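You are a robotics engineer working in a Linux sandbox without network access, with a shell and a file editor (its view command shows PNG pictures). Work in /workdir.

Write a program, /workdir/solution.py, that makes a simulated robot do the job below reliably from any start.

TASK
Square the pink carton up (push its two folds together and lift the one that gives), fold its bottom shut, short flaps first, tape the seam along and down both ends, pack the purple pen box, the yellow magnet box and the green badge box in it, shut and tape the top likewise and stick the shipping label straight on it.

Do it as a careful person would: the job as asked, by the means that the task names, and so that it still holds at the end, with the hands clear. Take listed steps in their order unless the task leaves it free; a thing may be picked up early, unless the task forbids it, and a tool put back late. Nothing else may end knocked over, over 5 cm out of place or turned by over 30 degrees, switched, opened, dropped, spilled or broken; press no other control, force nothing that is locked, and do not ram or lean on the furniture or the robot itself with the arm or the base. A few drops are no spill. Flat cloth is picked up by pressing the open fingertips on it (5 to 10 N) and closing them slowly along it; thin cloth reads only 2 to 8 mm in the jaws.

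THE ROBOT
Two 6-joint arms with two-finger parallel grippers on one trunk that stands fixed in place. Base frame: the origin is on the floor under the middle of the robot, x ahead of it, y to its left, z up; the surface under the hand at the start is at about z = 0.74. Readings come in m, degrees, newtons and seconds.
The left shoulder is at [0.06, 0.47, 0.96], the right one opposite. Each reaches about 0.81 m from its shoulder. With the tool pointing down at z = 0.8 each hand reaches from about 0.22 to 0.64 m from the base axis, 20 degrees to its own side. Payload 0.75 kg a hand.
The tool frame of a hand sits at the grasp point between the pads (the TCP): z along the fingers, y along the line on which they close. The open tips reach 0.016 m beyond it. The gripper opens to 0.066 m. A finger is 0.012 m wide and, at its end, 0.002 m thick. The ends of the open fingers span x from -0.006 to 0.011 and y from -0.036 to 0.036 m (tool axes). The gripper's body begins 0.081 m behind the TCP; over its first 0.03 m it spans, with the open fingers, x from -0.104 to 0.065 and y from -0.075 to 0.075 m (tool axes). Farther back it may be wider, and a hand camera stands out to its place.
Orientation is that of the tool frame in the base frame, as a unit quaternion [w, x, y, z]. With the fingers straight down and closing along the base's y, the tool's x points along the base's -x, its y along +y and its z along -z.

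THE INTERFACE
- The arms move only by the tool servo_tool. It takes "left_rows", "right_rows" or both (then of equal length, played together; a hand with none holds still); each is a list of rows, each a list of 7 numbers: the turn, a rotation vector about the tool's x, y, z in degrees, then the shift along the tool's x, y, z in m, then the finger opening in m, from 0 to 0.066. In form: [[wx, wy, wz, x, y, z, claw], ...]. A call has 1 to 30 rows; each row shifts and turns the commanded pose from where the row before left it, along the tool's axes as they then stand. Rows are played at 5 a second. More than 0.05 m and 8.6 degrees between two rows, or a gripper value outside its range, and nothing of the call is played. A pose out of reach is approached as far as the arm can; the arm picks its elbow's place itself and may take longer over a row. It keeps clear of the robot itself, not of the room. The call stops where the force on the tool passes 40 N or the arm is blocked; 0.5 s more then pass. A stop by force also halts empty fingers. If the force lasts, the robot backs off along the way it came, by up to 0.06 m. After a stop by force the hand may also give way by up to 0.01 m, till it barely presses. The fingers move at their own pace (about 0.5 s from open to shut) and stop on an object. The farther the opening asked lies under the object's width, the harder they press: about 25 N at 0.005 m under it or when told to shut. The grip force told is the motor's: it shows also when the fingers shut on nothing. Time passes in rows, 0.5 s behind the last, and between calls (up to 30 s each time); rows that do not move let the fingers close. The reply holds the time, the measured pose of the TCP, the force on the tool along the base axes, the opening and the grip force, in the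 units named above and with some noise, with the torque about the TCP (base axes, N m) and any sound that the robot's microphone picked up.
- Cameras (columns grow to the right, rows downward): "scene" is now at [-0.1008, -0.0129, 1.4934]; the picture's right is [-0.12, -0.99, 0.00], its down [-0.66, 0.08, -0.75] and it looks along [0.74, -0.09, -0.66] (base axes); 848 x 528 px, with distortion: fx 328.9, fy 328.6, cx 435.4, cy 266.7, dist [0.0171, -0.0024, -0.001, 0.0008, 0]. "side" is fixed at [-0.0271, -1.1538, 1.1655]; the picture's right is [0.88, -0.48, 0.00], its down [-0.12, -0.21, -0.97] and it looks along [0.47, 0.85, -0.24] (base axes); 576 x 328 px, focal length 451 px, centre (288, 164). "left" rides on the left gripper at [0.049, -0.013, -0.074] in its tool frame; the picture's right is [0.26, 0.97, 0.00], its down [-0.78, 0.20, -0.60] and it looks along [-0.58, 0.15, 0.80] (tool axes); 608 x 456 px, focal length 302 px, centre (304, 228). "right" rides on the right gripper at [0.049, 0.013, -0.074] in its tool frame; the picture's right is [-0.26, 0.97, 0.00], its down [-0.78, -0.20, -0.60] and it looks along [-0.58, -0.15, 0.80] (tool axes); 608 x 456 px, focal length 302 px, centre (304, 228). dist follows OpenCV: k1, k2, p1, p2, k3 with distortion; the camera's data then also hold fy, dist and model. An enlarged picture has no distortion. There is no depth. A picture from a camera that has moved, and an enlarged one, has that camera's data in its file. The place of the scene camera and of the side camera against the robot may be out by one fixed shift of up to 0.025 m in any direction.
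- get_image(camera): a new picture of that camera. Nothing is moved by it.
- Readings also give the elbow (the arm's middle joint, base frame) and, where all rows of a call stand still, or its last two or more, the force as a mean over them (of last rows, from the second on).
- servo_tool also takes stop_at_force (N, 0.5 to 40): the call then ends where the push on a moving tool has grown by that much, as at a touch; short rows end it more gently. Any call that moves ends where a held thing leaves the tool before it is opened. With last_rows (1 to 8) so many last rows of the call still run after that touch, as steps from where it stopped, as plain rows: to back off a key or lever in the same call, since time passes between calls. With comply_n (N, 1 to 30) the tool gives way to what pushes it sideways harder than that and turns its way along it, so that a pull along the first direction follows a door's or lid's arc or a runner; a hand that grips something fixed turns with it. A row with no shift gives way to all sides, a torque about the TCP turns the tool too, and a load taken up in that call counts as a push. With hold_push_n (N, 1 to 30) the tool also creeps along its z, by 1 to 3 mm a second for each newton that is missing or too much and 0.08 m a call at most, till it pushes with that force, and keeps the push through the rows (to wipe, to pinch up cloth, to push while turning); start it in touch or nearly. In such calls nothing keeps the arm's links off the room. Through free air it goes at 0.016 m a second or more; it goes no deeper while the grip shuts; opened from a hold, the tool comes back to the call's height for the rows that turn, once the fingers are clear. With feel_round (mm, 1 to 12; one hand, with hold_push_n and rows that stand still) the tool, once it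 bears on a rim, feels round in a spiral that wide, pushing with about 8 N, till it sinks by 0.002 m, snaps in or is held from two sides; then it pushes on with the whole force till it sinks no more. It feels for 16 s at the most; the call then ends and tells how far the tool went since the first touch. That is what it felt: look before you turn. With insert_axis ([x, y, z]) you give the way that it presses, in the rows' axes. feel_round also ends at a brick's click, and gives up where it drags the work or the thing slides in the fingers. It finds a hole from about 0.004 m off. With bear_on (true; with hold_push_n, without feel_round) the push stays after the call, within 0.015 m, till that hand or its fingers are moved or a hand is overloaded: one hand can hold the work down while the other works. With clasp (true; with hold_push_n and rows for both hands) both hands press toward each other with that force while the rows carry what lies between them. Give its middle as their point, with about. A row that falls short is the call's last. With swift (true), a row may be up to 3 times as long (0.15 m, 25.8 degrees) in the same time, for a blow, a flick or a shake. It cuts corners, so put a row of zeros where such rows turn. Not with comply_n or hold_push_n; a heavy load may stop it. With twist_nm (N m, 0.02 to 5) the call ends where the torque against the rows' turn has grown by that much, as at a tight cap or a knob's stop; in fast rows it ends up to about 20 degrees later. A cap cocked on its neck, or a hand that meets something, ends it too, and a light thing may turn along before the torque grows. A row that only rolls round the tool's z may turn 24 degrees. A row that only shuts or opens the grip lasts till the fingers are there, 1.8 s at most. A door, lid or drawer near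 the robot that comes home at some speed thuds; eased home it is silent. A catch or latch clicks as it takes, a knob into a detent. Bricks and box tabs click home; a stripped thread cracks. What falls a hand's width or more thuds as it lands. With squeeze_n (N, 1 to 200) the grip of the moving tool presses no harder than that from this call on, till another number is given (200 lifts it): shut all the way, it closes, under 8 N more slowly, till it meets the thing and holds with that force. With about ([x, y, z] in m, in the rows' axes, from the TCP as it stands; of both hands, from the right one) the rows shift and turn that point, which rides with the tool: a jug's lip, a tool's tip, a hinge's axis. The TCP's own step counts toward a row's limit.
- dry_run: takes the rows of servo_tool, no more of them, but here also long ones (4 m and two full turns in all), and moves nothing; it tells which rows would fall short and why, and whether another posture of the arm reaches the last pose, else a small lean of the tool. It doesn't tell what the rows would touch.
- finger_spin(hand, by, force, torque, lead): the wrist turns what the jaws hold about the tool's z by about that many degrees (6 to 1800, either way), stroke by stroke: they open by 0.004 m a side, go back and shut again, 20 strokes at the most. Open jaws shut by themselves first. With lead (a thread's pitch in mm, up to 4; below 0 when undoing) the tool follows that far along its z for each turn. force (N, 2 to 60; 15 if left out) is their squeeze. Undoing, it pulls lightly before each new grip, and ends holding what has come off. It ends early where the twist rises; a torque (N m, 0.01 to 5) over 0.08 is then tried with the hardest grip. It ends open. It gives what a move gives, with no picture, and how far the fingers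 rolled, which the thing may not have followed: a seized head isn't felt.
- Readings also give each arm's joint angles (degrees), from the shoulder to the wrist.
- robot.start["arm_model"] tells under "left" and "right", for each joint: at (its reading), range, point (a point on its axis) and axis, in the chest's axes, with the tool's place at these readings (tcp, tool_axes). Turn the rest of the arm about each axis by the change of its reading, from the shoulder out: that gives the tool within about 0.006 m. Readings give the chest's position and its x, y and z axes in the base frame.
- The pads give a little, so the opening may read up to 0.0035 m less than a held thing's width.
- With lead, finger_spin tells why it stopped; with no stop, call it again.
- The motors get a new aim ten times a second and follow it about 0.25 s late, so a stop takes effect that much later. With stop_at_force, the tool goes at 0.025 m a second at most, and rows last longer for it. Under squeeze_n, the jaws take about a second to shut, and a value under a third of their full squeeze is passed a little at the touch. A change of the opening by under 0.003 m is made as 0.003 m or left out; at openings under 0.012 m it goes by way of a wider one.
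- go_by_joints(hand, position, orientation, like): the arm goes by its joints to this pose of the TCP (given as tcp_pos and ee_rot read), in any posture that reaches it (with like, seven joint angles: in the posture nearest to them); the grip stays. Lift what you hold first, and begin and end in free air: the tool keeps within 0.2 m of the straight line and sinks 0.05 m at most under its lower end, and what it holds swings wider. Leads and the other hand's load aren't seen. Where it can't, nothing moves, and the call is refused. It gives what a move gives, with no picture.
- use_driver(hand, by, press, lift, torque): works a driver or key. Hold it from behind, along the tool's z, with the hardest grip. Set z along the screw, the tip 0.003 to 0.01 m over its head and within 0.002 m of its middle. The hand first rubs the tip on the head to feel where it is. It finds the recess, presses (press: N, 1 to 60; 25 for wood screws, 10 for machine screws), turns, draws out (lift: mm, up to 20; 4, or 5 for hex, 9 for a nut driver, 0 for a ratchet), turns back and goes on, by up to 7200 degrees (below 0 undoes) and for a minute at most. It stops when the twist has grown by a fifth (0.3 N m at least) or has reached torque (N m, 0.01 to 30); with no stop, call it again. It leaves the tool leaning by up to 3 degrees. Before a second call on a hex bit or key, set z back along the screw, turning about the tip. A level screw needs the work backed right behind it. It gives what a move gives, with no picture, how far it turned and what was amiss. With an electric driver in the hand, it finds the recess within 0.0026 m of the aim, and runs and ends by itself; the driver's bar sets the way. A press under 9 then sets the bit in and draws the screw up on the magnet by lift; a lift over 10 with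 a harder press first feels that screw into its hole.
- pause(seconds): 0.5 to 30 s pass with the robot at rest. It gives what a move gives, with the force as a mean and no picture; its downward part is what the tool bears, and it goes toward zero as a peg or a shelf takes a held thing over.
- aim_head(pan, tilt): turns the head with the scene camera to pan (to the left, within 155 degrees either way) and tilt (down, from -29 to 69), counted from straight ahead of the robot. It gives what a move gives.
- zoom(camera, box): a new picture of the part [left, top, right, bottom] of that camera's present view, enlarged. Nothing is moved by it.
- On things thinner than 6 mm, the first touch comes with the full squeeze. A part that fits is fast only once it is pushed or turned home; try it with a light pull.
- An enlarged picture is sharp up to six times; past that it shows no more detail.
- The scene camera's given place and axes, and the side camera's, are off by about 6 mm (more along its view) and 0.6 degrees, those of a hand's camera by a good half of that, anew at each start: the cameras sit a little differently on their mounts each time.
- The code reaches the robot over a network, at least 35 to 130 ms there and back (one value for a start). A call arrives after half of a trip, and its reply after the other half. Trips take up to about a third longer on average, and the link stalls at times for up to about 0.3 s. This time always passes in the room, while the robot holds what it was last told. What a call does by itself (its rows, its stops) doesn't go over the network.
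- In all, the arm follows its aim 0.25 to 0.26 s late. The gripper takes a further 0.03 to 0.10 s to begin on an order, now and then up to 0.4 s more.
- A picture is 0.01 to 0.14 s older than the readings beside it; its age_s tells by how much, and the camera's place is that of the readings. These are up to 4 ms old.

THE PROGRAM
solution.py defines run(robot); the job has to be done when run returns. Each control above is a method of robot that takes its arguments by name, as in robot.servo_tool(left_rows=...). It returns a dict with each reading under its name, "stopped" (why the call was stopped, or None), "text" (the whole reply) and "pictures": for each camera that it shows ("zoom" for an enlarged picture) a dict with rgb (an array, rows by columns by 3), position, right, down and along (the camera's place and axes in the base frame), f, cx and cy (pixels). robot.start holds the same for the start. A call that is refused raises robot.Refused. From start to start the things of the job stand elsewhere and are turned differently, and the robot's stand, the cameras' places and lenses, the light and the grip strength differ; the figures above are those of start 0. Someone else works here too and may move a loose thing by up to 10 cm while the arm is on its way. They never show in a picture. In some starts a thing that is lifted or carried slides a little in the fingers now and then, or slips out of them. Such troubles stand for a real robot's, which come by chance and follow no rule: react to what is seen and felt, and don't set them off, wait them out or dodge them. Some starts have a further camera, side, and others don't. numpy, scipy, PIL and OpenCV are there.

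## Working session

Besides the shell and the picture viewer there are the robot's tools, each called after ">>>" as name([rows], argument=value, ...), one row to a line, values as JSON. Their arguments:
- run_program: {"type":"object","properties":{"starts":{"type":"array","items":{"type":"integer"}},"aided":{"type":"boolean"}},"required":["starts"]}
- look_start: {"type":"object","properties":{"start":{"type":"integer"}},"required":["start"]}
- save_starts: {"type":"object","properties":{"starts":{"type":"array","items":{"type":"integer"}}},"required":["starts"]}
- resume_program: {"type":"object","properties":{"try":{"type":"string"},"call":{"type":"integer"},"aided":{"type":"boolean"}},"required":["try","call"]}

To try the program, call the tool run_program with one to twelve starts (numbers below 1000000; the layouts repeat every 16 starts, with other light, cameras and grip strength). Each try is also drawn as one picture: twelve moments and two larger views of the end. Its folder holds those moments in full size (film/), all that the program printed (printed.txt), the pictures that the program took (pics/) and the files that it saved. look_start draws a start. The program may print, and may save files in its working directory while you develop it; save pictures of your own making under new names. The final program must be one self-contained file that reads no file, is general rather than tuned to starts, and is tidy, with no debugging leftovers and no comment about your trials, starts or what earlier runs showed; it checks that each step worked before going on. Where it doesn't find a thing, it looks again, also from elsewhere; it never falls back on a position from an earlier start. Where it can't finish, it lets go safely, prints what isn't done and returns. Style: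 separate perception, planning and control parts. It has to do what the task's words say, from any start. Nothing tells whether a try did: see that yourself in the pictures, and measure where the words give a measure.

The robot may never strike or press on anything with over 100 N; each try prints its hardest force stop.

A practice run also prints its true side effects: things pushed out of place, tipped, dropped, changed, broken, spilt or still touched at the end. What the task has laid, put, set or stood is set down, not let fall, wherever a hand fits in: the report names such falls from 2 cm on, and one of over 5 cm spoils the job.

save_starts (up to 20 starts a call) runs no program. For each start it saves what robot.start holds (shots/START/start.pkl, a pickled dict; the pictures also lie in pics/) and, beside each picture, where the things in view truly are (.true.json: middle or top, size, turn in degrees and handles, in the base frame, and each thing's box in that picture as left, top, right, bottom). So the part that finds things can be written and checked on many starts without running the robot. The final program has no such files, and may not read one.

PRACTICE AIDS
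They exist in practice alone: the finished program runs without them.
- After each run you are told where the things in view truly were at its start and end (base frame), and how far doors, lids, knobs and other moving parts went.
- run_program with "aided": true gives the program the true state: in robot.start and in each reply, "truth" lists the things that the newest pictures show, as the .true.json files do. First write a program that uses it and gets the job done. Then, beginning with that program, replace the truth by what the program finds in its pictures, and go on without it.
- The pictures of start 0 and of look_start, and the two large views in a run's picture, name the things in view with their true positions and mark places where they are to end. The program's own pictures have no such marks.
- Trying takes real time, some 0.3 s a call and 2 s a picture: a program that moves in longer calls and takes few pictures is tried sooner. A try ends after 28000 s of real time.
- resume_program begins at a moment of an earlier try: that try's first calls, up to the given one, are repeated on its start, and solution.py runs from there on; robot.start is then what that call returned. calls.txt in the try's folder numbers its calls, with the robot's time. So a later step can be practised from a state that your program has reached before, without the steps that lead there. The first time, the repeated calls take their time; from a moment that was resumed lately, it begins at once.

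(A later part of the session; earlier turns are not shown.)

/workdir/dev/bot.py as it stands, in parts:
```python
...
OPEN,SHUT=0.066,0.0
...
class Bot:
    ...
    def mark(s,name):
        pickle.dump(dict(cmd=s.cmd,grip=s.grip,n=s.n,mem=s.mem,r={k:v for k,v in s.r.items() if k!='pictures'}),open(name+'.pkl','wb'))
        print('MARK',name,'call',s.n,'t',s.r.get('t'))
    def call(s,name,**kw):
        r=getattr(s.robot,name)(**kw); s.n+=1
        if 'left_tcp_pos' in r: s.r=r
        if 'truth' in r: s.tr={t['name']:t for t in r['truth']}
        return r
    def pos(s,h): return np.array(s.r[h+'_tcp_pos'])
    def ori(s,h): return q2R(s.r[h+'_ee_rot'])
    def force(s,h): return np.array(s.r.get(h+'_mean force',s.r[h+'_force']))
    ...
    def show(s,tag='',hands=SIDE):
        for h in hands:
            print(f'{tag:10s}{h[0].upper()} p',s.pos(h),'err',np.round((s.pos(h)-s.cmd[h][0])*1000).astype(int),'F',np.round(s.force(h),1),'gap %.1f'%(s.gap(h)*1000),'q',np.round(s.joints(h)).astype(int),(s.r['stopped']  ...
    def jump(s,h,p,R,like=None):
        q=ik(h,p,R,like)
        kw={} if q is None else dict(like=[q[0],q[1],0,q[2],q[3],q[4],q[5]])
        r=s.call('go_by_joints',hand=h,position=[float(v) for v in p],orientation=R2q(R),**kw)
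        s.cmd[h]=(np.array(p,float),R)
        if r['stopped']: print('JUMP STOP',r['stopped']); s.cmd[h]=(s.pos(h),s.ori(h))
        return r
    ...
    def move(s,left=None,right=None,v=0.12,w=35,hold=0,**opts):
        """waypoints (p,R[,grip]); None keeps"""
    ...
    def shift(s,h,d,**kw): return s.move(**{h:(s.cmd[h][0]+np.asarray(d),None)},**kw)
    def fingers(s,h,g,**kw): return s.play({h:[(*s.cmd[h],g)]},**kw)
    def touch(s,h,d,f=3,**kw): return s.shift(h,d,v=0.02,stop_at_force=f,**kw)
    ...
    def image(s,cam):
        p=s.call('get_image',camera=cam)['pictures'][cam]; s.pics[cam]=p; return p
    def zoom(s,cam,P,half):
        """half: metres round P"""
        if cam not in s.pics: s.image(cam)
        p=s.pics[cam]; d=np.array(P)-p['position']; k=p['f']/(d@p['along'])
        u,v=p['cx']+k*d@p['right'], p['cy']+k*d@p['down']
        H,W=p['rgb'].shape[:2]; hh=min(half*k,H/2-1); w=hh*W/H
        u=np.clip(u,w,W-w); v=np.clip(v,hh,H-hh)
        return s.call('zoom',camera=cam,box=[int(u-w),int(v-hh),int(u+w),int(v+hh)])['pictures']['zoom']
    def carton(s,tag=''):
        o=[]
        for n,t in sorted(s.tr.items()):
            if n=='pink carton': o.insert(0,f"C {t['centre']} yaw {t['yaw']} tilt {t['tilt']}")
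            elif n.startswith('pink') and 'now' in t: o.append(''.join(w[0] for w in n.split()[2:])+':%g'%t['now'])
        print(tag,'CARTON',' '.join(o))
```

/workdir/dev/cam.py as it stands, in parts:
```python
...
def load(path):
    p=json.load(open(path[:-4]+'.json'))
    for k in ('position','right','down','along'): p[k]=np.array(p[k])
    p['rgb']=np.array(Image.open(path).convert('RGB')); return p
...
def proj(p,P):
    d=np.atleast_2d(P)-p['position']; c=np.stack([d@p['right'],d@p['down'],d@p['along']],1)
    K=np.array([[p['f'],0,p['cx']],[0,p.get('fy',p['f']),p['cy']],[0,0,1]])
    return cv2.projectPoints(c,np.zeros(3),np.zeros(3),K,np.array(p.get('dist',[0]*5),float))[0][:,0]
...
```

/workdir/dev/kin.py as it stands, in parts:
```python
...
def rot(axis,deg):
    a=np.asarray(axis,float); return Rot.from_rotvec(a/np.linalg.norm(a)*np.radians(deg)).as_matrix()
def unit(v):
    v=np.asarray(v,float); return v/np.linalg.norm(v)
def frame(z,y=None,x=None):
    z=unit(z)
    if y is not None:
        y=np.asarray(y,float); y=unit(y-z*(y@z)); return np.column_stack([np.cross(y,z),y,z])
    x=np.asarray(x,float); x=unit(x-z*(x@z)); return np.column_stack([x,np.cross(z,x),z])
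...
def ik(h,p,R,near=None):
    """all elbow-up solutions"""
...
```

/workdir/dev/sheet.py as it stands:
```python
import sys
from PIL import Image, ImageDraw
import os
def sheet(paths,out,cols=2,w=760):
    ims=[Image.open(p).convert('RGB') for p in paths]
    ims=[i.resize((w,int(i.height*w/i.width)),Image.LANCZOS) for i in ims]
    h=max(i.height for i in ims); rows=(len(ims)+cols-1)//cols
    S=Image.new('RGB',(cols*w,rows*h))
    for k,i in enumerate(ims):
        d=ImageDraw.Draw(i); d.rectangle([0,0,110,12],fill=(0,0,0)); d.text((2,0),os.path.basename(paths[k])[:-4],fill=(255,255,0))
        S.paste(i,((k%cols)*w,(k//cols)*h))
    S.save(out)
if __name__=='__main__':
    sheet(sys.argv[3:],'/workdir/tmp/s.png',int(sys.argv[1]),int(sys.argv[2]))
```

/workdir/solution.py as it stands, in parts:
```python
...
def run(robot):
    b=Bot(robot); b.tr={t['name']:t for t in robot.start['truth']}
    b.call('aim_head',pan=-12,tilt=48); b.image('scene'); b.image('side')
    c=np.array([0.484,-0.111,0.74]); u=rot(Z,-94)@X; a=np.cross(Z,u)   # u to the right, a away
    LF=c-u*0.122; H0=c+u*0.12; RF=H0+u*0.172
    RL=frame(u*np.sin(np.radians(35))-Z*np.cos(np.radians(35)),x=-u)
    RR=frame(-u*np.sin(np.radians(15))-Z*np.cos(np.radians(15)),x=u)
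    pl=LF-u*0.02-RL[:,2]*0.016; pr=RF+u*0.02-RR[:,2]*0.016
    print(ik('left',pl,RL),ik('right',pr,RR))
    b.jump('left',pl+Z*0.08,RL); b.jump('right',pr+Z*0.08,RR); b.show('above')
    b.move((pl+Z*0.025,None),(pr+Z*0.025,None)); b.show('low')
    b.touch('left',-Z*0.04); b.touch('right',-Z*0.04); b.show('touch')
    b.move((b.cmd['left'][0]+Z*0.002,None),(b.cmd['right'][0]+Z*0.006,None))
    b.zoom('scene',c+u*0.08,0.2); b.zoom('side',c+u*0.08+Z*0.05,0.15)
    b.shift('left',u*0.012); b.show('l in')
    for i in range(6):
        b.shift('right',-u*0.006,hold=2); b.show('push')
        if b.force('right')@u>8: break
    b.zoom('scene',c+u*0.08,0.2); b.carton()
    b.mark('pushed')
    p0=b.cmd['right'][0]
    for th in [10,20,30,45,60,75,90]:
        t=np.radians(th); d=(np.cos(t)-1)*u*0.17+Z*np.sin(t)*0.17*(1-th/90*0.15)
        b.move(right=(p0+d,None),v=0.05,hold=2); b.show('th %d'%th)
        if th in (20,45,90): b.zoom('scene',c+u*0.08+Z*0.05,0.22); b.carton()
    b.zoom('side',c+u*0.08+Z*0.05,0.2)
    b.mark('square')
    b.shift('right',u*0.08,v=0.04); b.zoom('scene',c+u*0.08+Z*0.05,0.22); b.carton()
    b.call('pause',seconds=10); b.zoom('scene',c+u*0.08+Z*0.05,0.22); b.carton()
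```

```bash
cd /workdir; head -24 runs/005_start0/printed.txt | cut -c1-200; python3 dev/sheet.py 3 520 runs/005_start0/pics/*zoom.png
```

```text
[ 35.523  57.743  62.893  41.533  47.511 -84.066] [  -1.141   32.177  109.004   23.467   40.477 -105.314]
above     L p [0.488 0.043 0.821] err [ -6   3 -12] F [-3.3  1.3  1. ] gap 65.9 q [ 36  50  64  37  54 -77] 
above     R p [ 0.46  -0.425  0.833] err [-2  1 -3] F [ 0.2 -0.1  2.1] gap 65.9 q [ -1  22 107  19  52 -99] 
low       L p [0.489 0.042 0.769] err [-6  2 -9] F [-1.2  0.4  1.5] gap 65.9 q [ 36  55  64  40  49 -82] 
low       R p [ 0.463 -0.425  0.78 ] err [1 2 0] F [-0.4  1.6  4.6] gap 65.9 q [  -1   29  108   22   44 -103] 
touch     L p [0.489 0.043 0.764] err [0 0 0] F [-0.4 -0.3  0.1] gap 65.9 q [ 36  56  64  40  49 -82] stopped in row 3 (right hand): the force on the tool changed by as much as was asked; the 
touch     R p [ 0.462 -0.423  0.777] err [0 0 0] F [ 0.9  0.8 -0.4] gap 65.9 q [  -1   29  108   22   44 -104] stopped in row 3 (right hand): the force on the tool changed by as much as was asked; the
l in      L p [0.488 0.033 0.77 ] err [0 2 3] F [-4.1  2.1  1.7] gap 65.9 q [ 36  56  62  39  50 -80] 
l in      R p [ 0.46  -0.423  0.779] err [-3  0 -5] F [ 1.   0.1 -1.5] gap 65.9 q [  -1   29  108   22   45 -103] 
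push      L p [0.488 0.032 0.77 ] err [0 1 3] F [-4.   2.8  1.2] gap 65.9 q [ 36  56  62  39  50 -80] 
push      R p [ 0.46  -0.421  0.779] err [-3 -4 -4] F [ 0.5 -0.1 -1.7] gap 65.9 q [   0   29  108   22   45 -102] 
push      L p [0.488 0.032 0.77 ] err [0 1 3] F [-3.5  2.5  1.3] gap 65.9 q [ 36  56  62  39  50 -80] 
push      R p [ 0.46  -0.415  0.779] err [-3 -4 -4] F [ 0.4 -0.1 -1.2] gap 65.9 q [   0   29  108   22   45 -102] 
push      L p [0.488 0.032 0.77 ] err [0 1 3] F [-3.5  2.2  0.8] gap 65.9 q [ 37  56  62  39  50 -80] 
push      R p [ 0.46  -0.408  0.779] err [-4 -3 -4] F [-0.7 -0.5 -1.3] gap 65.9 q [   1   29  108   22   45 -101] 
push      L p [0.488 0.032 0.77 ] err [0 1 3] F [-3.4  2.4  0.9] gap 65.9 q [ 37  56  62  39  50 -80] 
push      R p [ 0.46  -0.402  0.78 ] err [-4 -3 -4] F [-0.5 -0.  -1.4] gap 65.9 q [   2   29  108   22   44 -100] 
push      L p [0.488 0.032 0.77 ] err [0 1 3] F [-2.8  2.3  1.3] gap 65.9 q [ 37  56  62  39  50 -80] 
push      R p [ 0.46  -0.397  0.78 ] err [-4 -4 -3] F [-0.4 -0.4 -1.2] gap 65.9 q [  3  29 108  22  44 -99] 
push      L p [0.488 0.032 0.77 ] err [0 1 3] F [-2.3  2.   0.9] gap 65.9 q [ 37  56  62  39  50 -80] 
push      R p [ 0.46  -0.391  0.781] err [-4 -4 -3] F [-0.4 -0.3 -0.8] gap 65.9 q [  4  29 108  22  44 -98] 
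 CARTON C [0.484, -0.111, 0.742] yaw -94.0 tilt 0 bbf:0 btf:0 bw:178 fbf:0 lbf:0 ltf:0 lw:2 rbf:-0 rw:2
MARK pushed call 19 t 18.6
th 10     L p [0.488 0.032 0.77 ] err [0 1 4] F [-2.5  1.9  0.6] gap 65.9 q [ 37  56  62  39  50 -80] 
```

View /workdir/tmp/s.png

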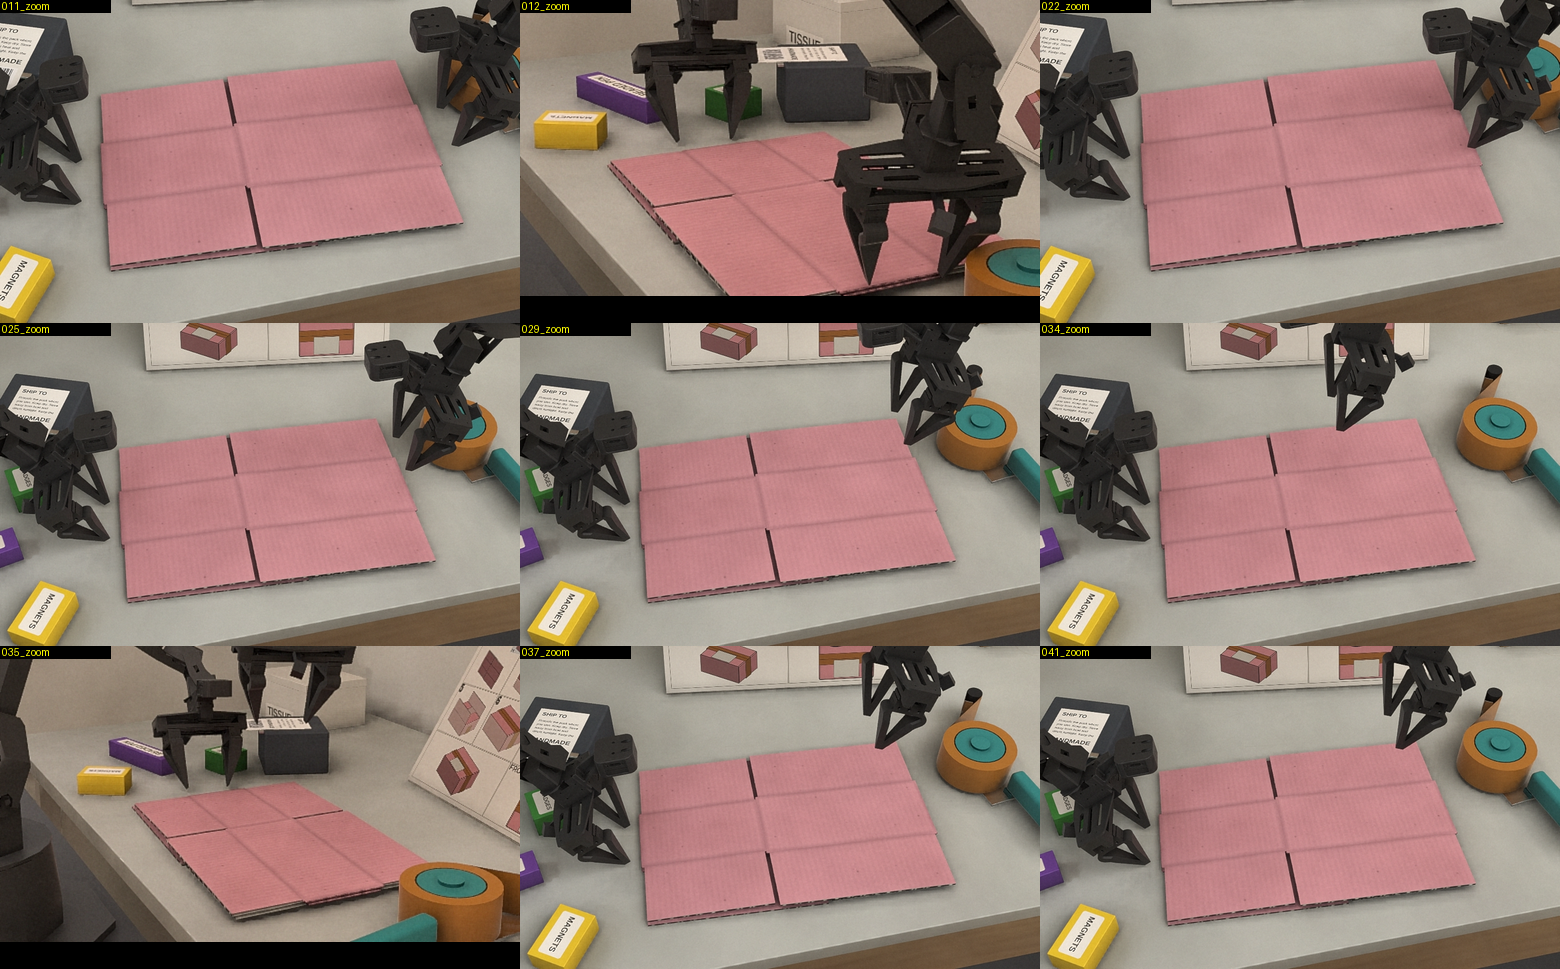

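```bash
cd /workdir; python3 - <<'EOF'
s=open('solution.py').read()
s=s.replace("RR=frame(-u*np.sin(np.radians(15))-Z*np.cos(np.radians(15)),x=u)","RR=frame(-u*np.sin(np.radians(15))-Z*np.cos(np.radians(15)),x=-u)")
s=s.replace("b.touch('left',-Z*0.04); b.touch('right',-Z*0.04); b.show('touch')","b.touch('left',-Z*0.04,5); b.touch('right',-Z*0.04,5); b.show('touch')")
s=s.replace("b.move((b.cmd['left'][0]+Z*0.002,None),(b.cmd['right'][0]+Z*0.006,None))","b.move((b.cmd['left'][0]-Z*0.001,None),(b.cmd['right'][0]+Z*0.004,None))")
s=s.replace("for i in range(6):","for i in range(9):").replace("b.show('push')","b.show('push',['right'])").replace("b.show('th %d'%th)","b.show('th %d'%th,['right'])")
s=s.replace("b.shift('left',u*0.012)","b.shift('left',u*0.018)")
open('solution.py','w').write(s)
EOF
cat > dev/last.sh <<'EOF'
#!/bin/bash
# usage: last.sh COLS W [glob]
d=$(ls -d /workdir/runs/* | tail -1); echo $d
n=$(wc -c < $d/printed.txt); head -c $((n>3000 ? n-2900 : 0)) $d/printed.txt | tail -n ${4:-60} | cut -c1-220
python3 /workdir/dev/sheet.py $1 $2 $(ls $d/pics/${3:-*zoom.png} | grep -v /000_)
EOF
chmod +x dev/last.sh
```

```text
(no output)
```

>>> run_program(starts=[0], aided=true)

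```text
start 0: the program ran to its end; ended at 48 s after 37 calls; force stops 0; side effects: none; picture: runs/006_start0/film.png
truly, at the start (base frame, m): pink carton middle [0.484, -0.111, 0.742], turned -94.0 degrees; purple pen box middle [0.449, 0.227, 0.755], turned 104.0 degrees; pink carton inside top [0.44, -0.108, 0.828], turned -94.0 degrees; yellow magnet box middle [0.347, 0.117, 0.756], turned 147.0 degrees; green badge box middle [0.484, 0.087, 0.758], turned -165.0 degrees; shipping label middle [0.653, 0.113, 0.815], turned -112.0 degrees; pink carton back bottom flap middle [0.379, -0.274, 0.752], turned to 0.0 degrees (shut 90.0, open 0.0); pink carton front bottom flap middle [0.39, -0.104, 0.742], turned to 0.0 degrees (shut 90.0, open 0.0); pink carton left bottom flap middle [0.397, -0.069, 0.749], turned to 0.0 degrees (shut 90.0, open 0.0); pink carton right bottom flap middle [0.38, -0.309, 0.745], turned to -0.0 degrees (shut 90.0, open 0.0); pink carton back wall middle [0.473, -0.28, 0.752], turned to 178.0 degrees (shut 90.0, open 0.0); pink carton left wall middle [0.486, -0.076, 0.749], turned to 2.0 degrees (shut 90.0, open 0.0); pink carton right wall middle [0.47, -0.315, 0.745], turned to 2.0 degrees (shut 90.0, open 0.0); pink carton back top flap middle [0.566, -0.286, 0.752], turned to 0.0 degrees (shut 90.0, open 0.0); pink carton left top flap middle [0.576, -0.082, 0.749], turned to 0.0 degrees (shut 90.0, open 0.0); pink carton front top flap middle [0.578, -0.117, 0.742], turned to 0.0 degrees (shut 90.0, open 0.0)
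truly, at the end (base frame, m): pink carton middle [0.484, -0.111, 0.742], turned -94.0 degrees; purple pen box middle [0.449, 0.227, 0.755], turned 104.0 degrees; pink carton inside top [0.44, -0.108, 0.828], turned -94.0 degrees; yellow magnet box middle [0.347, 0.117, 0.756], turned 147.0 degrees; green badge box middle [0.484, 0.087, 0.758], turned -165.0 degrees; shipping label middle [0.653, 0.113, 0.815], turned -112.0 degrees; pink carton left wall middle [0.486, -0.076, 0.749], turned to 2.0 degrees (shut 90.0, open 0.0); pink carton left bottom flap middle [0.397, -0.069, 0.749], turned to 0.0 degrees (shut 90.0, open 0.0); pink carton left top flap middle [0.576, -0.082, 0.749], turned to 0.0 degrees (shut 90.0, open 0.0); pink carton front bottom flap middle [0.39, -0.104, 0.742], turned to 0.0 degrees (shut 90.0, open 0.0); pink carton back wall middle [0.473, -0.28, 0.752], turned to 178.0 degrees (shut 90.0, open 0.0); pink carton front top flap middle [0.578, -0.117, 0.742], turned to 0.0 degrees (shut 90.0, open 0.0); pink carton right wall middle [0.47, -0.315, 0.745], turned to 2.0 degrees (shut 90.0, open 0.0); pink carton back bottom flap middle [0.379, -0.274, 0.752], turned to 0.0 degrees (shut 90.0, open 0.0); pink carton back top flap middle [0.566, -0.286, 0.752], turned to 0.0 degrees (shut 90.0, open 0.0); pink carton right bottom flap middle [0.38, -0.309, 0.745], turned to -0.0 degrees (shut 90.0, open 0.0)
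truly, parts that move: pink carton back bottom flap turns from 90 (shut) to 0 (open) degrees: 0 at the start, 0 to 0 on the way, 0 at the end; pink carton front bottom flap turns from 90 (shut) to 0 (open) degrees: 0 at the start, 0 to 0 on the way, 0 at the end; pink carton left bottom flap turns from 90 (shut) to 0 (open) degrees: 0 at the start, 0 to 0 on the way, 0 at the end; pink carton right bottom flap turns from 90 (shut) to 0 (open) degrees: -0 at the start, -0 to -0 on the way, -0 at the end; pink carton back wall turns from 90 (shut) to 0 (open) degrees: 178 at the start, 178 to 178 on the way, 178 at the end; pink carton left wall turns from 90 (shut) to 0 (open) degrees: 2 at the start, 2 to 2 on the way, 2 at the end; pink carton right wall turns from 90 (shut) to 0 (open) degrees: 2 at the start, 2 to 2 on the way, 2 at the end; pink carton back top flap turns from 90 (shut) to 0 (open) degrees: 0 at the start, 0 to 0 on the way, 0 at the end
-3] F [ 0.7  0.9 -1.4] gap 65.9 q [ -1  30 109  22  44  76] 
push      R p [ 0.46  -0.421  0.776] err [-2 -4 -4] F [ 1.5 -0.3 -1.6] gap 65.9 q [  0  30 109  22  44  77] 
push      R p [ 0.46  -0.415  0.776] err [-2 -4 -3] F [ 0.7 -0.3 -1.7] gap 65.9 q [  0  29 109  22  44  78] 
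push      R p [ 0.46  -0.408  0.776] err [-3 -3 -4] F [ 0.  -0.1 -1. ] gap 65.9 q [  2  29 109  22  44  79] 
push      R p [ 0.46  -0.402  0.776] err [-4 -4 -3] F [-1.  -0.1 -1. ] gap 65.9 q [  2  29 108  22  44  80] 
push      R p [ 0.46  -0.397  0.776] err [-4 -4 -3] F [-0.6 -0.4 -0.8] gap 65.9 q [  3  29 108  22  43  81] 
push      R p [ 0.461 -0.391  0.777] err [-4 -4 -2] F [-1.  -0.3 -0.4] gap 65.9 q [  4  29 108  22  43  82] 
push      R p [ 0.462 -0.386  0.778] err [-3 -5 -1] F [-1.5 -0.4 -0.5] gap 65.9 q [  5  29 108  22  43  82] 
push      R p [ 0.463 -0.38   0.779] err [-3 -5 -1] F [-1.4 -0.5  0. ] gap 65.9 q [  6  29 108  22  43  83] 
push      R p [ 0.463 -0.373  0.779] err [-3 -4  0] F [-2.  -0.2  0.3] gap 65.9 q [  7  29 108  22  43  84] 
 CARTON C [0.484, -0.111, 0.742] yaw -94.0 tilt 0 bbf:0 btf:0 bw:178 fbf:0 lbf:0 ltf:0 lw:2 rbf:-0 rw:2
MARK pushed call 22 t 21.4
th 10     R p [ 0.461 -0.37   0.801] err [-5 -4 -7] F [ 0.2 -0.5 -1.7] gap 65.9 q [  7  27 107  20  47  87] 
th 20     R p [ 0.462 -0.363  0.828] err [-5 -5 -8] F [-0.2  0.  -1.9] gap 65.9 q [  8  24 106  19  50  90] 
 CARTON C [0.484, -0.111, 0.742] yaw -94.0 tilt 0 bbf:0 btf:0 bw:178 fbf:0 lbf:0 ltf:0 lw:2 rbf:-0 rw:2
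th 30     R p [ 0.462 -0.351  0.852] err [-5 -5 -8] F [ 0.2 -0.1 -1.6] gap 65.9 q [ 10  21 104  18  54  93] 
th 45     R p [ 0.466 -0.324  0.881] err [-3 -5 -9] F [ 0.2 -0.2 -1.7] gap 65.9 q [ 13  20 100  17  58  99] 
 CARTON C [0.484, -0.111, 0.742] yaw -94.0 tilt 0 bbf:0 btf:0 bw:178 fbf:0 ftf:0 lbf:0 ltf:0 lw:2 rbf:-0 rw:2
th 60     R p [ 0.469 -0.289  0.904] err [-3 -5 -7] F [-0.2 -0.5 -1.1] gap 65.9 q [ 18  20  95  16  62 105] 
th 75     R p [ 0.473 -0.248  0.923] err [-1 -5  0] F [-2.6 -1.5 -0.1] gap 65.9 q [ 23  21  89  14  64 111] 
th 90     R p [ 0.476 -0.204  0.922] err [-1 -5 -1] F [-2.8 -1.4 -0. ] gap 65.9 q [ 28  25  83  14  66 116] 
 CARTON C [0.484, -0.111, 0.742] yaw -94.0 tilt 0 bbf:0 btf:0 bw:178 fbf:0 ftf:0 lbf:0 ltf:0 lw:2 rw:2
MARK square call 33 t 34.2
 CARTON C [0.484, -0.111, 0.742] yaw -94.0 tilt 0 bbf:0 btf:0 bw:178 fbf:0 ftf:0 lbf:0 ltf:0 lw:2 rbf:-0 rw:2
 CARTON C [0.484, -0.111, 0.742] yaw -94.0 tilt 0 bbf:0 btf:0 bw:178 fbf:0 ftf:0 lbf:0 ltf:0 lw:2 rbf:-0 rw:2
```

```bash
cd /workdir; dev/last.sh 3 520
```

```text
/workdir/runs/006_start0
[ 35.523  57.743  62.893  41.533  47.511 -84.066] [ -1.141  32.177 109.004  23.467  40.477  74.686]
above     L p [0.488 0.043 0.821] err [ -7   3 -12] F [-3.6  1.5  1. ] gap 65.9 q [ 36  50  64  37  54 -77] 
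above     R p [ 0.46  -0.426  0.833] err [-2  0 -3] F [ 0.1 -0.4  1.9] gap 65.9 q [ -1  22 108  19  52  80] 
low       L p [0.489 0.042 0.769] err [ -6   2 -10] F [-1.3  0.4  1.6] gap 65.9 q [ 36  55  64  40  49 -82] 
low       R p [ 0.462 -0.424  0.78 ] err [0 2 0] F [-0.8  1.8  4.6] gap 65.6 q [ -1  29 109  22  44  77] 
touch     L p [0.489 0.042 0.765] err [0 0 0] F [ 0.8 -1.3 -0.3] gap 65.9 q [ 36  56  64  41  49 -83] stopped in row 4 (right hand): the for
```

View /workdir/tmp/s.png

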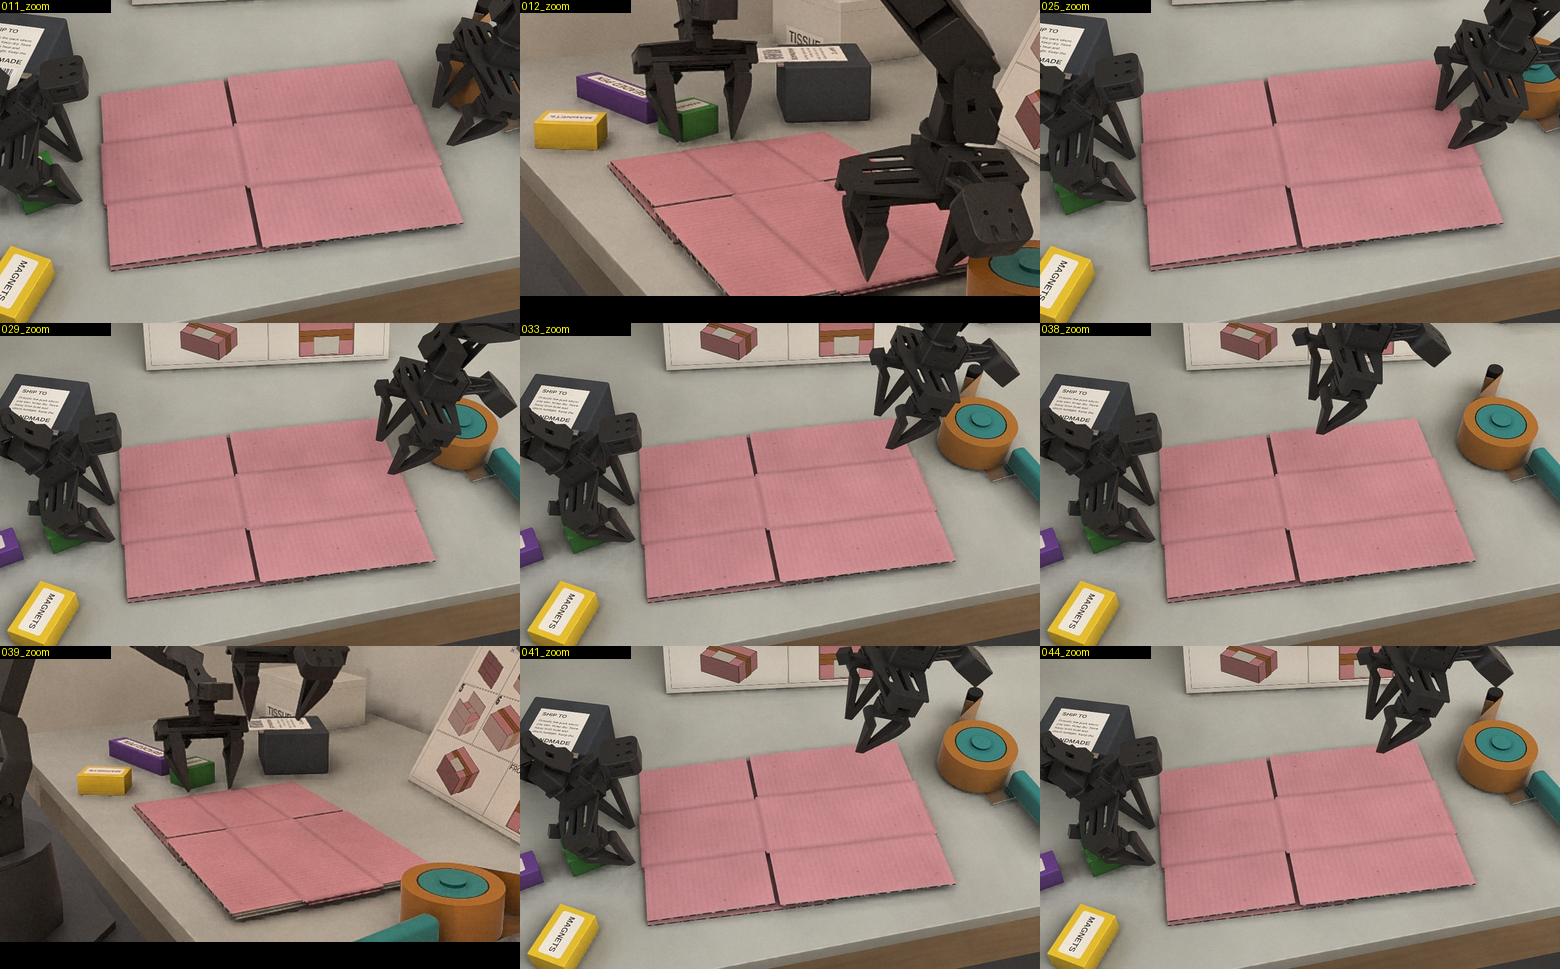

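```bash
cd /workdir; cat > solution.py <<'EOF'
import sys; sys.path.insert(0,'/workdir/dev')
from bot import *
def run(robot):
    b=Bot(robot); sp=b.image('side'); out=[]
    p=np.array([0.25,-0.62,1.03]); v=unit((p-sp['position'])*[1,1,0])
    b.jump('right',p,frame(-Z,y=v))
    for R,g in [(frame(-Z,y=v),OPEN),(frame(-Z,x=-v),OPEN),(frame(-Z,x=-v),SHUT),(frame(-Z,y=v),SHUT)]:
        b.move(right=(p,R,g),hold=2); b.show('',['right'])
        z=b.zoom('side',p+Z*0.09,0.125); out.append((z,b.pos('right'),b.ori('right')))
    b.image('right'); b.fingers('right',OPEN); b.image('right')
    pickle.dump(out,open('views.pkl','wb'))
EOF
```

```text
(no output)
```

>>> run_program(starts=[0])

```text
start 0: the program ran to its end; ended at 14 s after 13 calls; force stops 0; side effects: none; picture: runs/007_start0/film.png
truly, at the start (base frame, m): pink carton middle [0.484, -0.111, 0.742], turned -94.0 degrees; purple pen box middle [0.449, 0.227, 0.755], turned 104.0 degrees; pink carton inside top [0.44, -0.108, 0.828], turned -94.0 degrees; yellow magnet box middle [0.347, 0.117, 0.756], turned 147.0 degrees; green badge box middle [0.484, 0.087, 0.758], turned -165.0 degrees; shipping label middle [0.653, 0.113, 0.815], turned -112.0 degrees; pink carton back bottom flap middle [0.379, -0.274, 0.752], turned to 0.0 degrees (shut 90.0, open 0.0); pink carton front bottom flap middle [0.39, -0.104, 0.742], turned to 0.0 degrees (shut 90.0, open 0.0); pink carton left bottom flap middle [0.397, -0.069, 0.749], turned to 0.0 degrees (shut 90.0, open 0.0); pink carton right bottom flap middle [0.38, -0.309, 0.745], turned to -0.0 degrees (shut 90.0, open 0.0); pink carton back wall middle [0.473, -0.28, 0.752], turned to 178.0 degrees (shut 90.0, open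 0.0); pink carton left wall middle [0.486, -0.076, 0.749], turned to 2.0 degrees (shut 90.0, open 0.0); pink carton right wall middle [0.47, -0.315, 0.745], turned to 2.0 degrees (shut 90.0, open 0.0); pink carton back top flap middle [0.566, -0.286, 0.752], turned to 0.0 degrees (shut 90.0, open 0.0); pink carton left top flap middle [0.576, -0.082, 0.749], turned to 0.0 degrees (shut 90.0, open 0.0); pink carton front top flap middle [0.578, -0.117, 0.742], turned to 0.0 degrees (shut 90.0, open 0.0)
truly, at the end (base frame, m): pink carton middle [0.484, -0.111, 0.742], turned -94.0 degrees; purple pen box middle [0.449, 0.227, 0.755], turned 104.0 degrees; pink carton inside top [0.44, -0.108, 0.828], turned -94.0 degrees; yellow magnet box middle [0.347, 0.117, 0.756], turned 147.0 degrees; green badge box middle [0.484, 0.087, 0.758], turned -165.0 degrees; shipping label middle [0.653, 0.113, 0.815], turned -112.0 degrees; teal tape gun middle [0.494, -0.516, 0.769], turned 10.0 degrees; pink carton left bottom flap middle [0.397, -0.069, 0.749], turned to 0.0 degrees (shut 90.0, open 0.0); pink carton front bottom flap middle [0.39, -0.104, 0.742], turned to 0.0 degrees (shut 90.0, open 0.0); pink carton left wall middle [0.486, -0.076, 0.749], turned to 2.0 degrees (shut 90.0, open 0.0); pink carton right bottom flap middle [0.38, -0.309, 0.745], turned to -0.0 degrees (shut 90.0, open 0.0)
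truly, parts that move: pink carton back bottom flap turns from 90 (shut) to 0 (open) degrees: 0 at the start, 0 to 0 on the way, 0 at the end; pink carton front bottom flap turns from 90 (shut) to 0 (open) degrees: 0 at the start, 0 to 0 on the way, 0 at the end; pink carton left bottom flap turns from 90 (shut) to 0 (open) degrees: 0 at the start, 0 to 0 on the way, 0 at the end; pink carton right bottom flap turns from 90 (shut) to 0 (open) degrees: -0 at the start, -0 to -0 on the way, -0 at the end; pink carton back wall turns from 90 (shut) to 0 (open) degrees: 178 at the start, 178 to 178 on the way, 178 at the end; pink carton left wall turns from 90 (shut) to 0 (open) degrees: 2 at the start, 2 to 2 on the way, 2 at the end; pink carton right wall turns from 90 (shut) to 0 (open) degrees: 2 at the start, 2 to 2 on the way, 2 at the end; pink carton back top flap turns from 90 (shut) to 0 (open) degrees: 0 at the start, 0 to 0 on the way, 0 at the end
          R p [ 0.251 -0.62   1.026] err [ 1  0 -4] F [ 1.9 -1.   0.9] gap 65.9 q [-38 -21 118   0  84 -11] 
          R p [ 0.25  -0.619  1.026] err [ 0  1 -4] F [ 0.6 -0.4 -0.2] gap 65.9 q [ -38  -21  118    0   84 -101] 
          R p [ 0.249 -0.619  1.026] err [-1  1 -4] F [ 0.6 -0.2 -0. ] gap 0.0 q [ -38  -21  118    0   84 -101] 
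          R p [ 0.249 -0.62   1.026] err [-1  0 -4] F [ 0.6 -0.6  0.3] gap 0.0 q [-38 -21 118   0  84 -11]
```

```bash
cd /workdir; cat > tmp/t3.py <<'EOF'
import sys; sys.path.insert(0,'/workdir/dev')
from cam import *
import pickle,glob
out=pickle.load(open(sorted(glob.glob('runs/*/views.pkl'))[-1],'rb'))
ims=[]
for k,(z,p,R) in enumerate(out[:3]):
    ax=R[:,0] if k in(0,3) else R[:,1]
    res=0.0004; us=np.arange(-0.12,0.10,res); zs=np.arange(-0.22,0.04,res)
    ZZ,UU=np.meshgrid(zs,us,indexing='ij'); P=p+UU.reshape(-1,1)*ax+ZZ.reshape(-1,1)*R[:,2]
    uv=proj(z,P).reshape(len(zs),len(us),2).astype(np.float32)
    im=cv2.remap(z['rgb'],uv[...,0],uv[...,1],cv2.INTER_CUBIC); im=(255*(im/255.)**0.6).astype(np.uint8)
    o=im.copy()
    for t in np.arange(-0.22,0.11,0.02):
        c=int(round((t+0.12)/res)); cv2.line(o,(c,0),(c,999),(0,0,255),1); r=int(round((t+0.22)/res)); cv2.line(o,(0,r),(999,r),(0,0,255),1)
        cv2.putText(im,'%d'%round(t*1000),(c-10,10),0,0.4,(255,0,0)); cv2.putText(im,'%d'%round(t*1000),(0,r),0,0.4,(255,0,0))
    ims.append(cv2.addWeighted(im,.8,o,.2,0))
Image.fromarray(np.hstack(ims)).save('tmp/s.png')
EOF
python3 tmp/t3.py
```

```text
(no output)
```

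View /workdir/tmp/s.png

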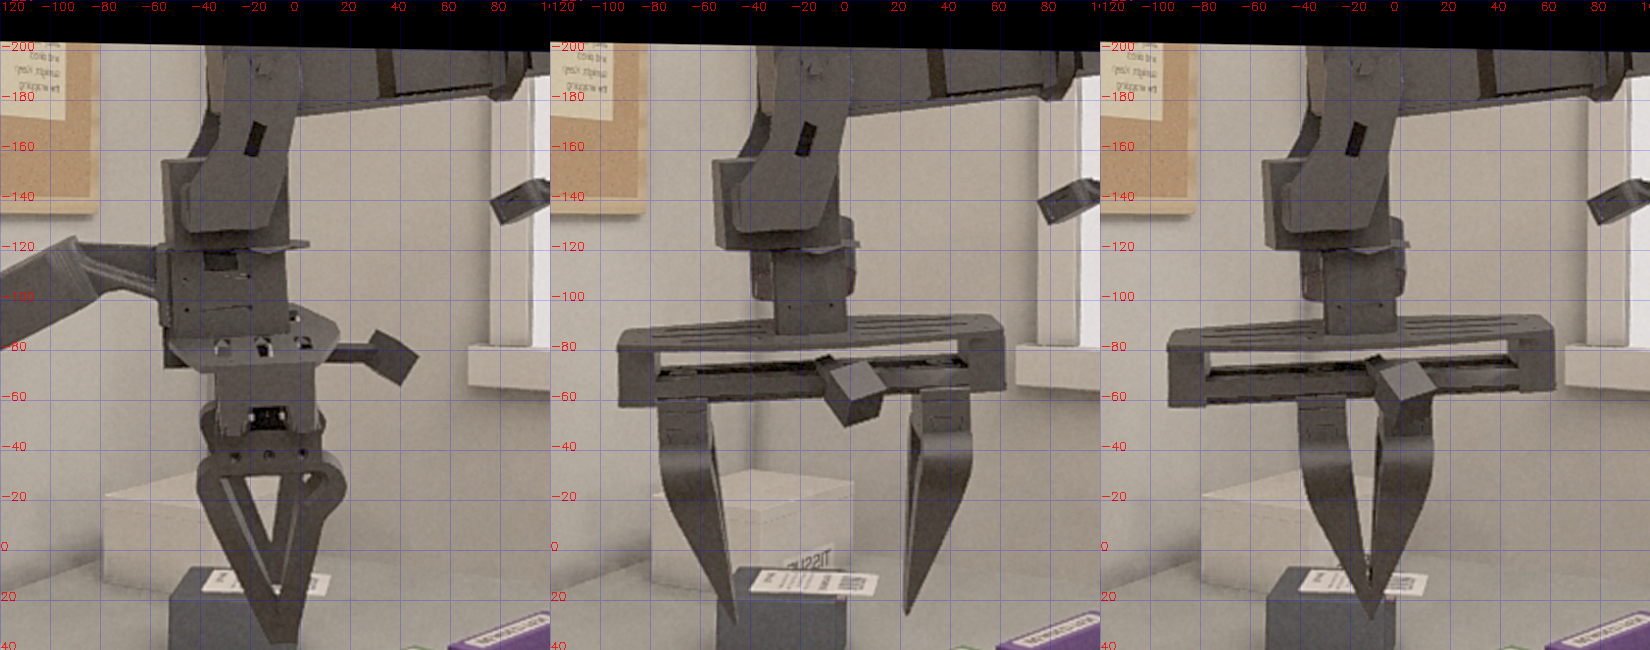

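```bash
cd /workdir
cat > solution.py <<'EOF'
import sys; sys.path.insert(0,'/workdir/dev')
from bot import *
def run(robot):
    b=Bot(robot)
    b.call('aim_head',pan=-12,tilt=48); b.image('scene'); b.image('side')
    c=np.array([0.471,-0.131,0.74]); u=rot(Z,-101)@X; a=np.cross(Z,u)   # u to the right, a away
    LF=c-u*0.122; H0=c+u*0.12; RF=H0+u*0.172
    RL=frame(u*np.sin(np.radians(40))-Z*np.cos(np.radians(40)),x=-u)
    RR=frame(-u*np.sin(np.radians(15))-Z*np.cos(np.radians(15)),x=-u)
    pl=LF-u*0.02-RL[:,2]*0.016; pr=RF+u*0.02-RR[:,2]*0.016
    print(ik('left',pl,RL),ik('right',pr,RR))
    b.jump('left',pl+Z*0.08,RL); b.jump('right',pr+Z*0.08,RR)
    b.move((pl+Z*0.025,None),(pr+Z*0.025,None))
    b.touch('left',-Z*0.04,5); b.touch('right',-Z*0.04,5)
    b.move((b.cmd['left'][0]-Z*0.001,None),(b.cmd['right'][0]+Z*0.003,None))
    b.shift('left',u*0.018); b.show('l in')
    for i in range(9):
        b.shift('right',-u*0.006,hold=2); b.show('push',['right'])
        if b.force('right')@u>8: break
    b.zoom('scene',c+u*0.08,0.2); b.carton()
    b.mark('pushed')
    p0=b.cmd['right'][0]
    for th in [10,20,30,45,60,75,90]:
        t=np.radians(th); d=(np.cos(t)-1)*u*0.17+Z*np.sin(t)*0.17*(1-th/90*0.15)
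        b.move(right=(p0+d,None),v=0.05,hold=2); b.show('th %d'%th,['right'])
        if th in (20,45,90): b.zoom('scene',c+u*0.08+Z*0.05,0.22); b.carton()
    b.zoom('side',c+u*0.08+Z*0.05,0.2)
    b.mark('square')
    b.shift('right',u*0.08,v=0.04); b.zoom('scene',c+u*0.08+Z*0.05,0.22); b.carton()
    b.call('pause',seconds=10); b.image('scene'); b.carton()
EOF
```

```text
(no output)
```

>>> run_program(starts=[9], aided=true)

```text
start 9: the program ran to its end; ended at 49 s after 35 calls; force stops 0; side effects: none; picture: runs/008_start9/film.png
truly, at the start (base frame, m): purple pen box middle [0.525, 0.25, 0.755], turned 92.0 degrees; pink carton inside top [0.427, -0.122, 0.828], turned -101.0 degrees; yellow magnet box middle [0.37, 0.09, 0.756], turned -6.0 degrees; green badge box middle [0.396, 0.209, 0.758], turned -87.0 degrees; shipping label middle [0.618, 0.085, 0.815], turned -115.0 degrees; pink carton front bottom flap middle [0.378, -0.112, 0.742], turned to 0.0 degrees (shut 90.0, open 0.0); pink carton left bottom flap middle [0.389, -0.078, 0.749], turned to 0.0 degrees (shut 90.0, open 0.0); pink carton back bottom flap middle [0.345, -0.279, 0.752], turned to 0.0 degrees (shut 90.0, open 0.0); pink carton left wall middle [0.477, -0.096, 0.749], turned to 2.0 degrees (shut 90.0, open 0.0); pink carton right bottom flap middle [0.342, -0.314, 0.745], turned to -0.0 degrees (shut 90.0, open 0.0); pink carton back wall middle [0.438, -0.297, 0.752], turned to 178.0 degrees (shut 90.0, open 0.0); pink carton left top flap middle [0.565, -0.113, 0.749], turned to 0.0 degrees (shut 90.0, open 0.0); pink carton front top flap middle [0.562, -0.148, 0.742], turned to 0.0 degrees (shut 90.0, open 0.0); label feeder middle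 [0.642, 0.074, 0.777], turned -115.0 degrees; pink carton back top flap middle [0.53, -0.315, 0.752], turned to 0.0 degrees (shut 90.0, open 0.0)
truly, at the end (base frame, m): pink carton middle [0.476, -0.095, 0.742], turned -101.0 degrees; purple pen box middle [0.525, 0.25, 0.755], turned 92.0 degrees; pink carton inside top [0.432, -0.087, 0.828], turned -101.0 degrees; yellow magnet box middle [0.37, 0.09, 0.756], turned -6.0 degrees; green badge box middle [0.396, 0.209, 0.758], turned -87.0 degrees; shipping label middle [0.619, 0.084, 0.815], turned -114.0 degrees; pink carton left wall middle [0.482, -0.06, 0.749], turned to 2.0 degrees (shut 90.0, open 0.0); pink carton left top flap middle [0.57, -0.077, 0.749], turned to 0.0 degrees (shut 90.0, open 0.0); pink carton left bottom flap middle [0.394, -0.044, 0.749], turned to 0.0 degrees (shut 90.0, open 0.0); pink carton front top flap middle [0.568, -0.112, 0.742], turned to 0.0 degrees (shut 90.0, open 0.0); pink carton front bottom flap middle [0.383, -0.078, 0.742], turned to 0.0 degrees (shut 90.0, open 0.0); pink carton back wall middle [0.445, -0.262, 0.752], turned to 178.0 degrees (shut 90.0, open 0.0); label feeder middle [0.642, 0.073, 0.777], turned -114.0 degrees; pink carton right bottom flap middle [0.35, -0.28, 0.745], turned to -0.0 degrees (shut 90.0, open 0.0); pink carton back bottom flap middle [0.352, -0.245, 0.752], turned to 0.0 degrees (shut 90.0, open 0.0); pink carton back top flap middle [0.537, -0.279, 0.752], turned to 0.0 degrees (shut 90.0, open 0.0)
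truly, parts that move: pink carton front bottom flap turns from 90 (shut) to 0 (open) degrees: 0 at the start, 0 to 0 on the way, 0 at the end; pink carton left bottom flap turns from 90 (shut) to 0 (open) degrees: 0 at the start, 0 to 0 on the way, 0 at the end; pink carton back bottom flap turns from 90 (shut) to 0 (open) degrees: 0 at the start, 0 to 0 on the way, 0 at the end; pink carton left wall turns from 90 (shut) to 0 (open) degrees: 2 at the start, 2 to 2 on the way, 2 at the end; pink carton right bottom flap turns from 90 (shut) to 0 (open) degrees: -0 at the start, -0 to -0 on the way, -0 at the end; pink carton back wall turns from 90 (shut) to 0 (open) degrees: 178 at the start, 178 to 178 on the way, 178 at the end; pink carton left top flap turns from 90 (shut) to 0 (open) degrees: 0 at the start, 0 to 0 on the way, 0 at the end; pink carton front top flap turns from 90 (shut) to 0 (open) degrees: 0 at the start, 0 to 0 on the way, 0 at the end
.756] err [-2  0 -3] F [ 0.9 -0.7 -2.5] gap 65.9 q [ -4  26 123  27  34  74] 
push      R p [ 0.408 -0.434  0.756] err [-4  1 -3] F [ 1.4 -0.3 -1.6] gap 65.9 q [ -2  26 123  28  34  75] 
push      R p [ 0.408 -0.43   0.756] err [-5 -1 -3] F [-1.1 -0.5 -0.8] gap 65.9 q [ -2  26 122  28  34  75] 
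push      R p [ 0.409 -0.424  0.757] err [-5 -1 -2] F [-1.7 -0.5 -0.5] gap 65.9 q [ -1  26 122  28  34  77] 
push      R p [ 0.41  -0.419  0.757] err [-4 -1 -2] F [-1.9 -0.9  0.1] gap 65.9 q [  0  26 122  28  33  78] 
push      R p [ 0.412 -0.412  0.758] err [-4 -1 -1] F [-1.8 -0.9  0.6] gap 65.9 q [  1  26 122  28  33  79] 
push      R p [ 0.415 -0.407  0.759] err [-2 -2  0] F [-2.2 -0.8  0.5] gap 65.9 q [  2  26 121  28  33  80] 
push      R p [ 0.416 -0.402  0.759] err [-3 -2  0] F [-2.4 -1.1  1. ] gap 65.9 q [  3  26 121  28  33  80] 
push      R p [ 0.417 -0.396  0.759] err [-3 -2  0] F [-1.9 -1.1  1. ] gap 65.9 q [  4  26 121  28  33  82] 
push      R p [ 0.417 -0.391  0.759] err [-3 -3  0] F [-2.3 -1.2  1. ] gap 65.9 q [  5  26 120  28  33  82] 
 CARTON C [0.475, -0.095, 0.742] yaw -100.0 tilt 0 bbf:0 bw:178 fbf:0 ftf:0 lbf:0 ltf:0 lw:2 rbf:-0
MARK pushed call 20 t 22.7
th 10     R p [ 0.414 -0.389  0.779] err [-7 -3 -9] F [-0.7 -0.5 -1.5] gap 65.9 q [  5  23 120  25  36  86] 
th 20     R p [ 0.415 -0.38   0.807] err [-7 -2 -8] F [-0.7 -0.3 -1.8] gap 65.9 q [  6  19 119  22  41  91] 
 CARTON C [0.476, -0.095, 0.742] yaw -101.0 tilt 0 bbf:0 bw:178 fbf:0 ftf:0 lbf:0 ltf:0 lw:2 rbf:-0
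th 30     R p [ 0.418 -0.369  0.83 ] err [-7 -3 -9] F [-0.4 -0.4 -1.9] gap 65.9 q [  8  16 118  20  45  95] 
th 45     R p [ 0.424 -0.342  0.86 ] err [-6 -3 -9] F [-0.  -0.1 -1.5] gap 65.9 q [ 12  14 114  18  50 102] 
 CARTON C [0.476, -0.095, 0.742] yaw -101.0 tilt 0 bbf:0 btf:0 bw:178 fbf:0 ftf:0 lbf:0 ltf:0 lw:2 rbf:-0
th 60     R p [ 0.431 -0.309  0.882] err [-6 -4 -9] F [-0.7 -0.3 -1.5] gap 65.9 q [ 17  14 109  16  53 109] 
th 75     R p [ 0.44  -0.268  0.899] err [-4 -3 -3] F [-2.6 -1.4 -0.2] gap 65.9 q [ 22  16 102  15  55 115] 
th 90     R p [ 0.45  -0.226  0.899] err [-3 -5 -4] F [-3.1 -1.7 -0.1] gap 65.9 q [ 27  20  96  14  57 121] 
 CARTON C [0.476, -0.095, 0.742] yaw -101.0 tilt 0 bbf:0 btf:0 bw:178 fbf:0 ftf:0 lbf:0 ltf:0 lw:2 rbf:-0
MARK square call 31 t 35.5
 CARTON C [0.476, -0.095, 0.742] yaw -101.0 tilt 0 bbf:0 btf:0 bw:178 fbf:0 ftf:0 lbf:0 ltf:0 lw:2 rbf:-0
 CARTON C [0.476, -0.095, 0.742] yaw -101.0 tilt 0 bbf:0 btf:0 bw:178 fbf:0 ftf:0 lbf:0 ltf:0 lw:2 rbf:-0
```

```bash
cd /workdir; dev/last.sh 3 520
```

```text
/workdir/runs/008_start9
```

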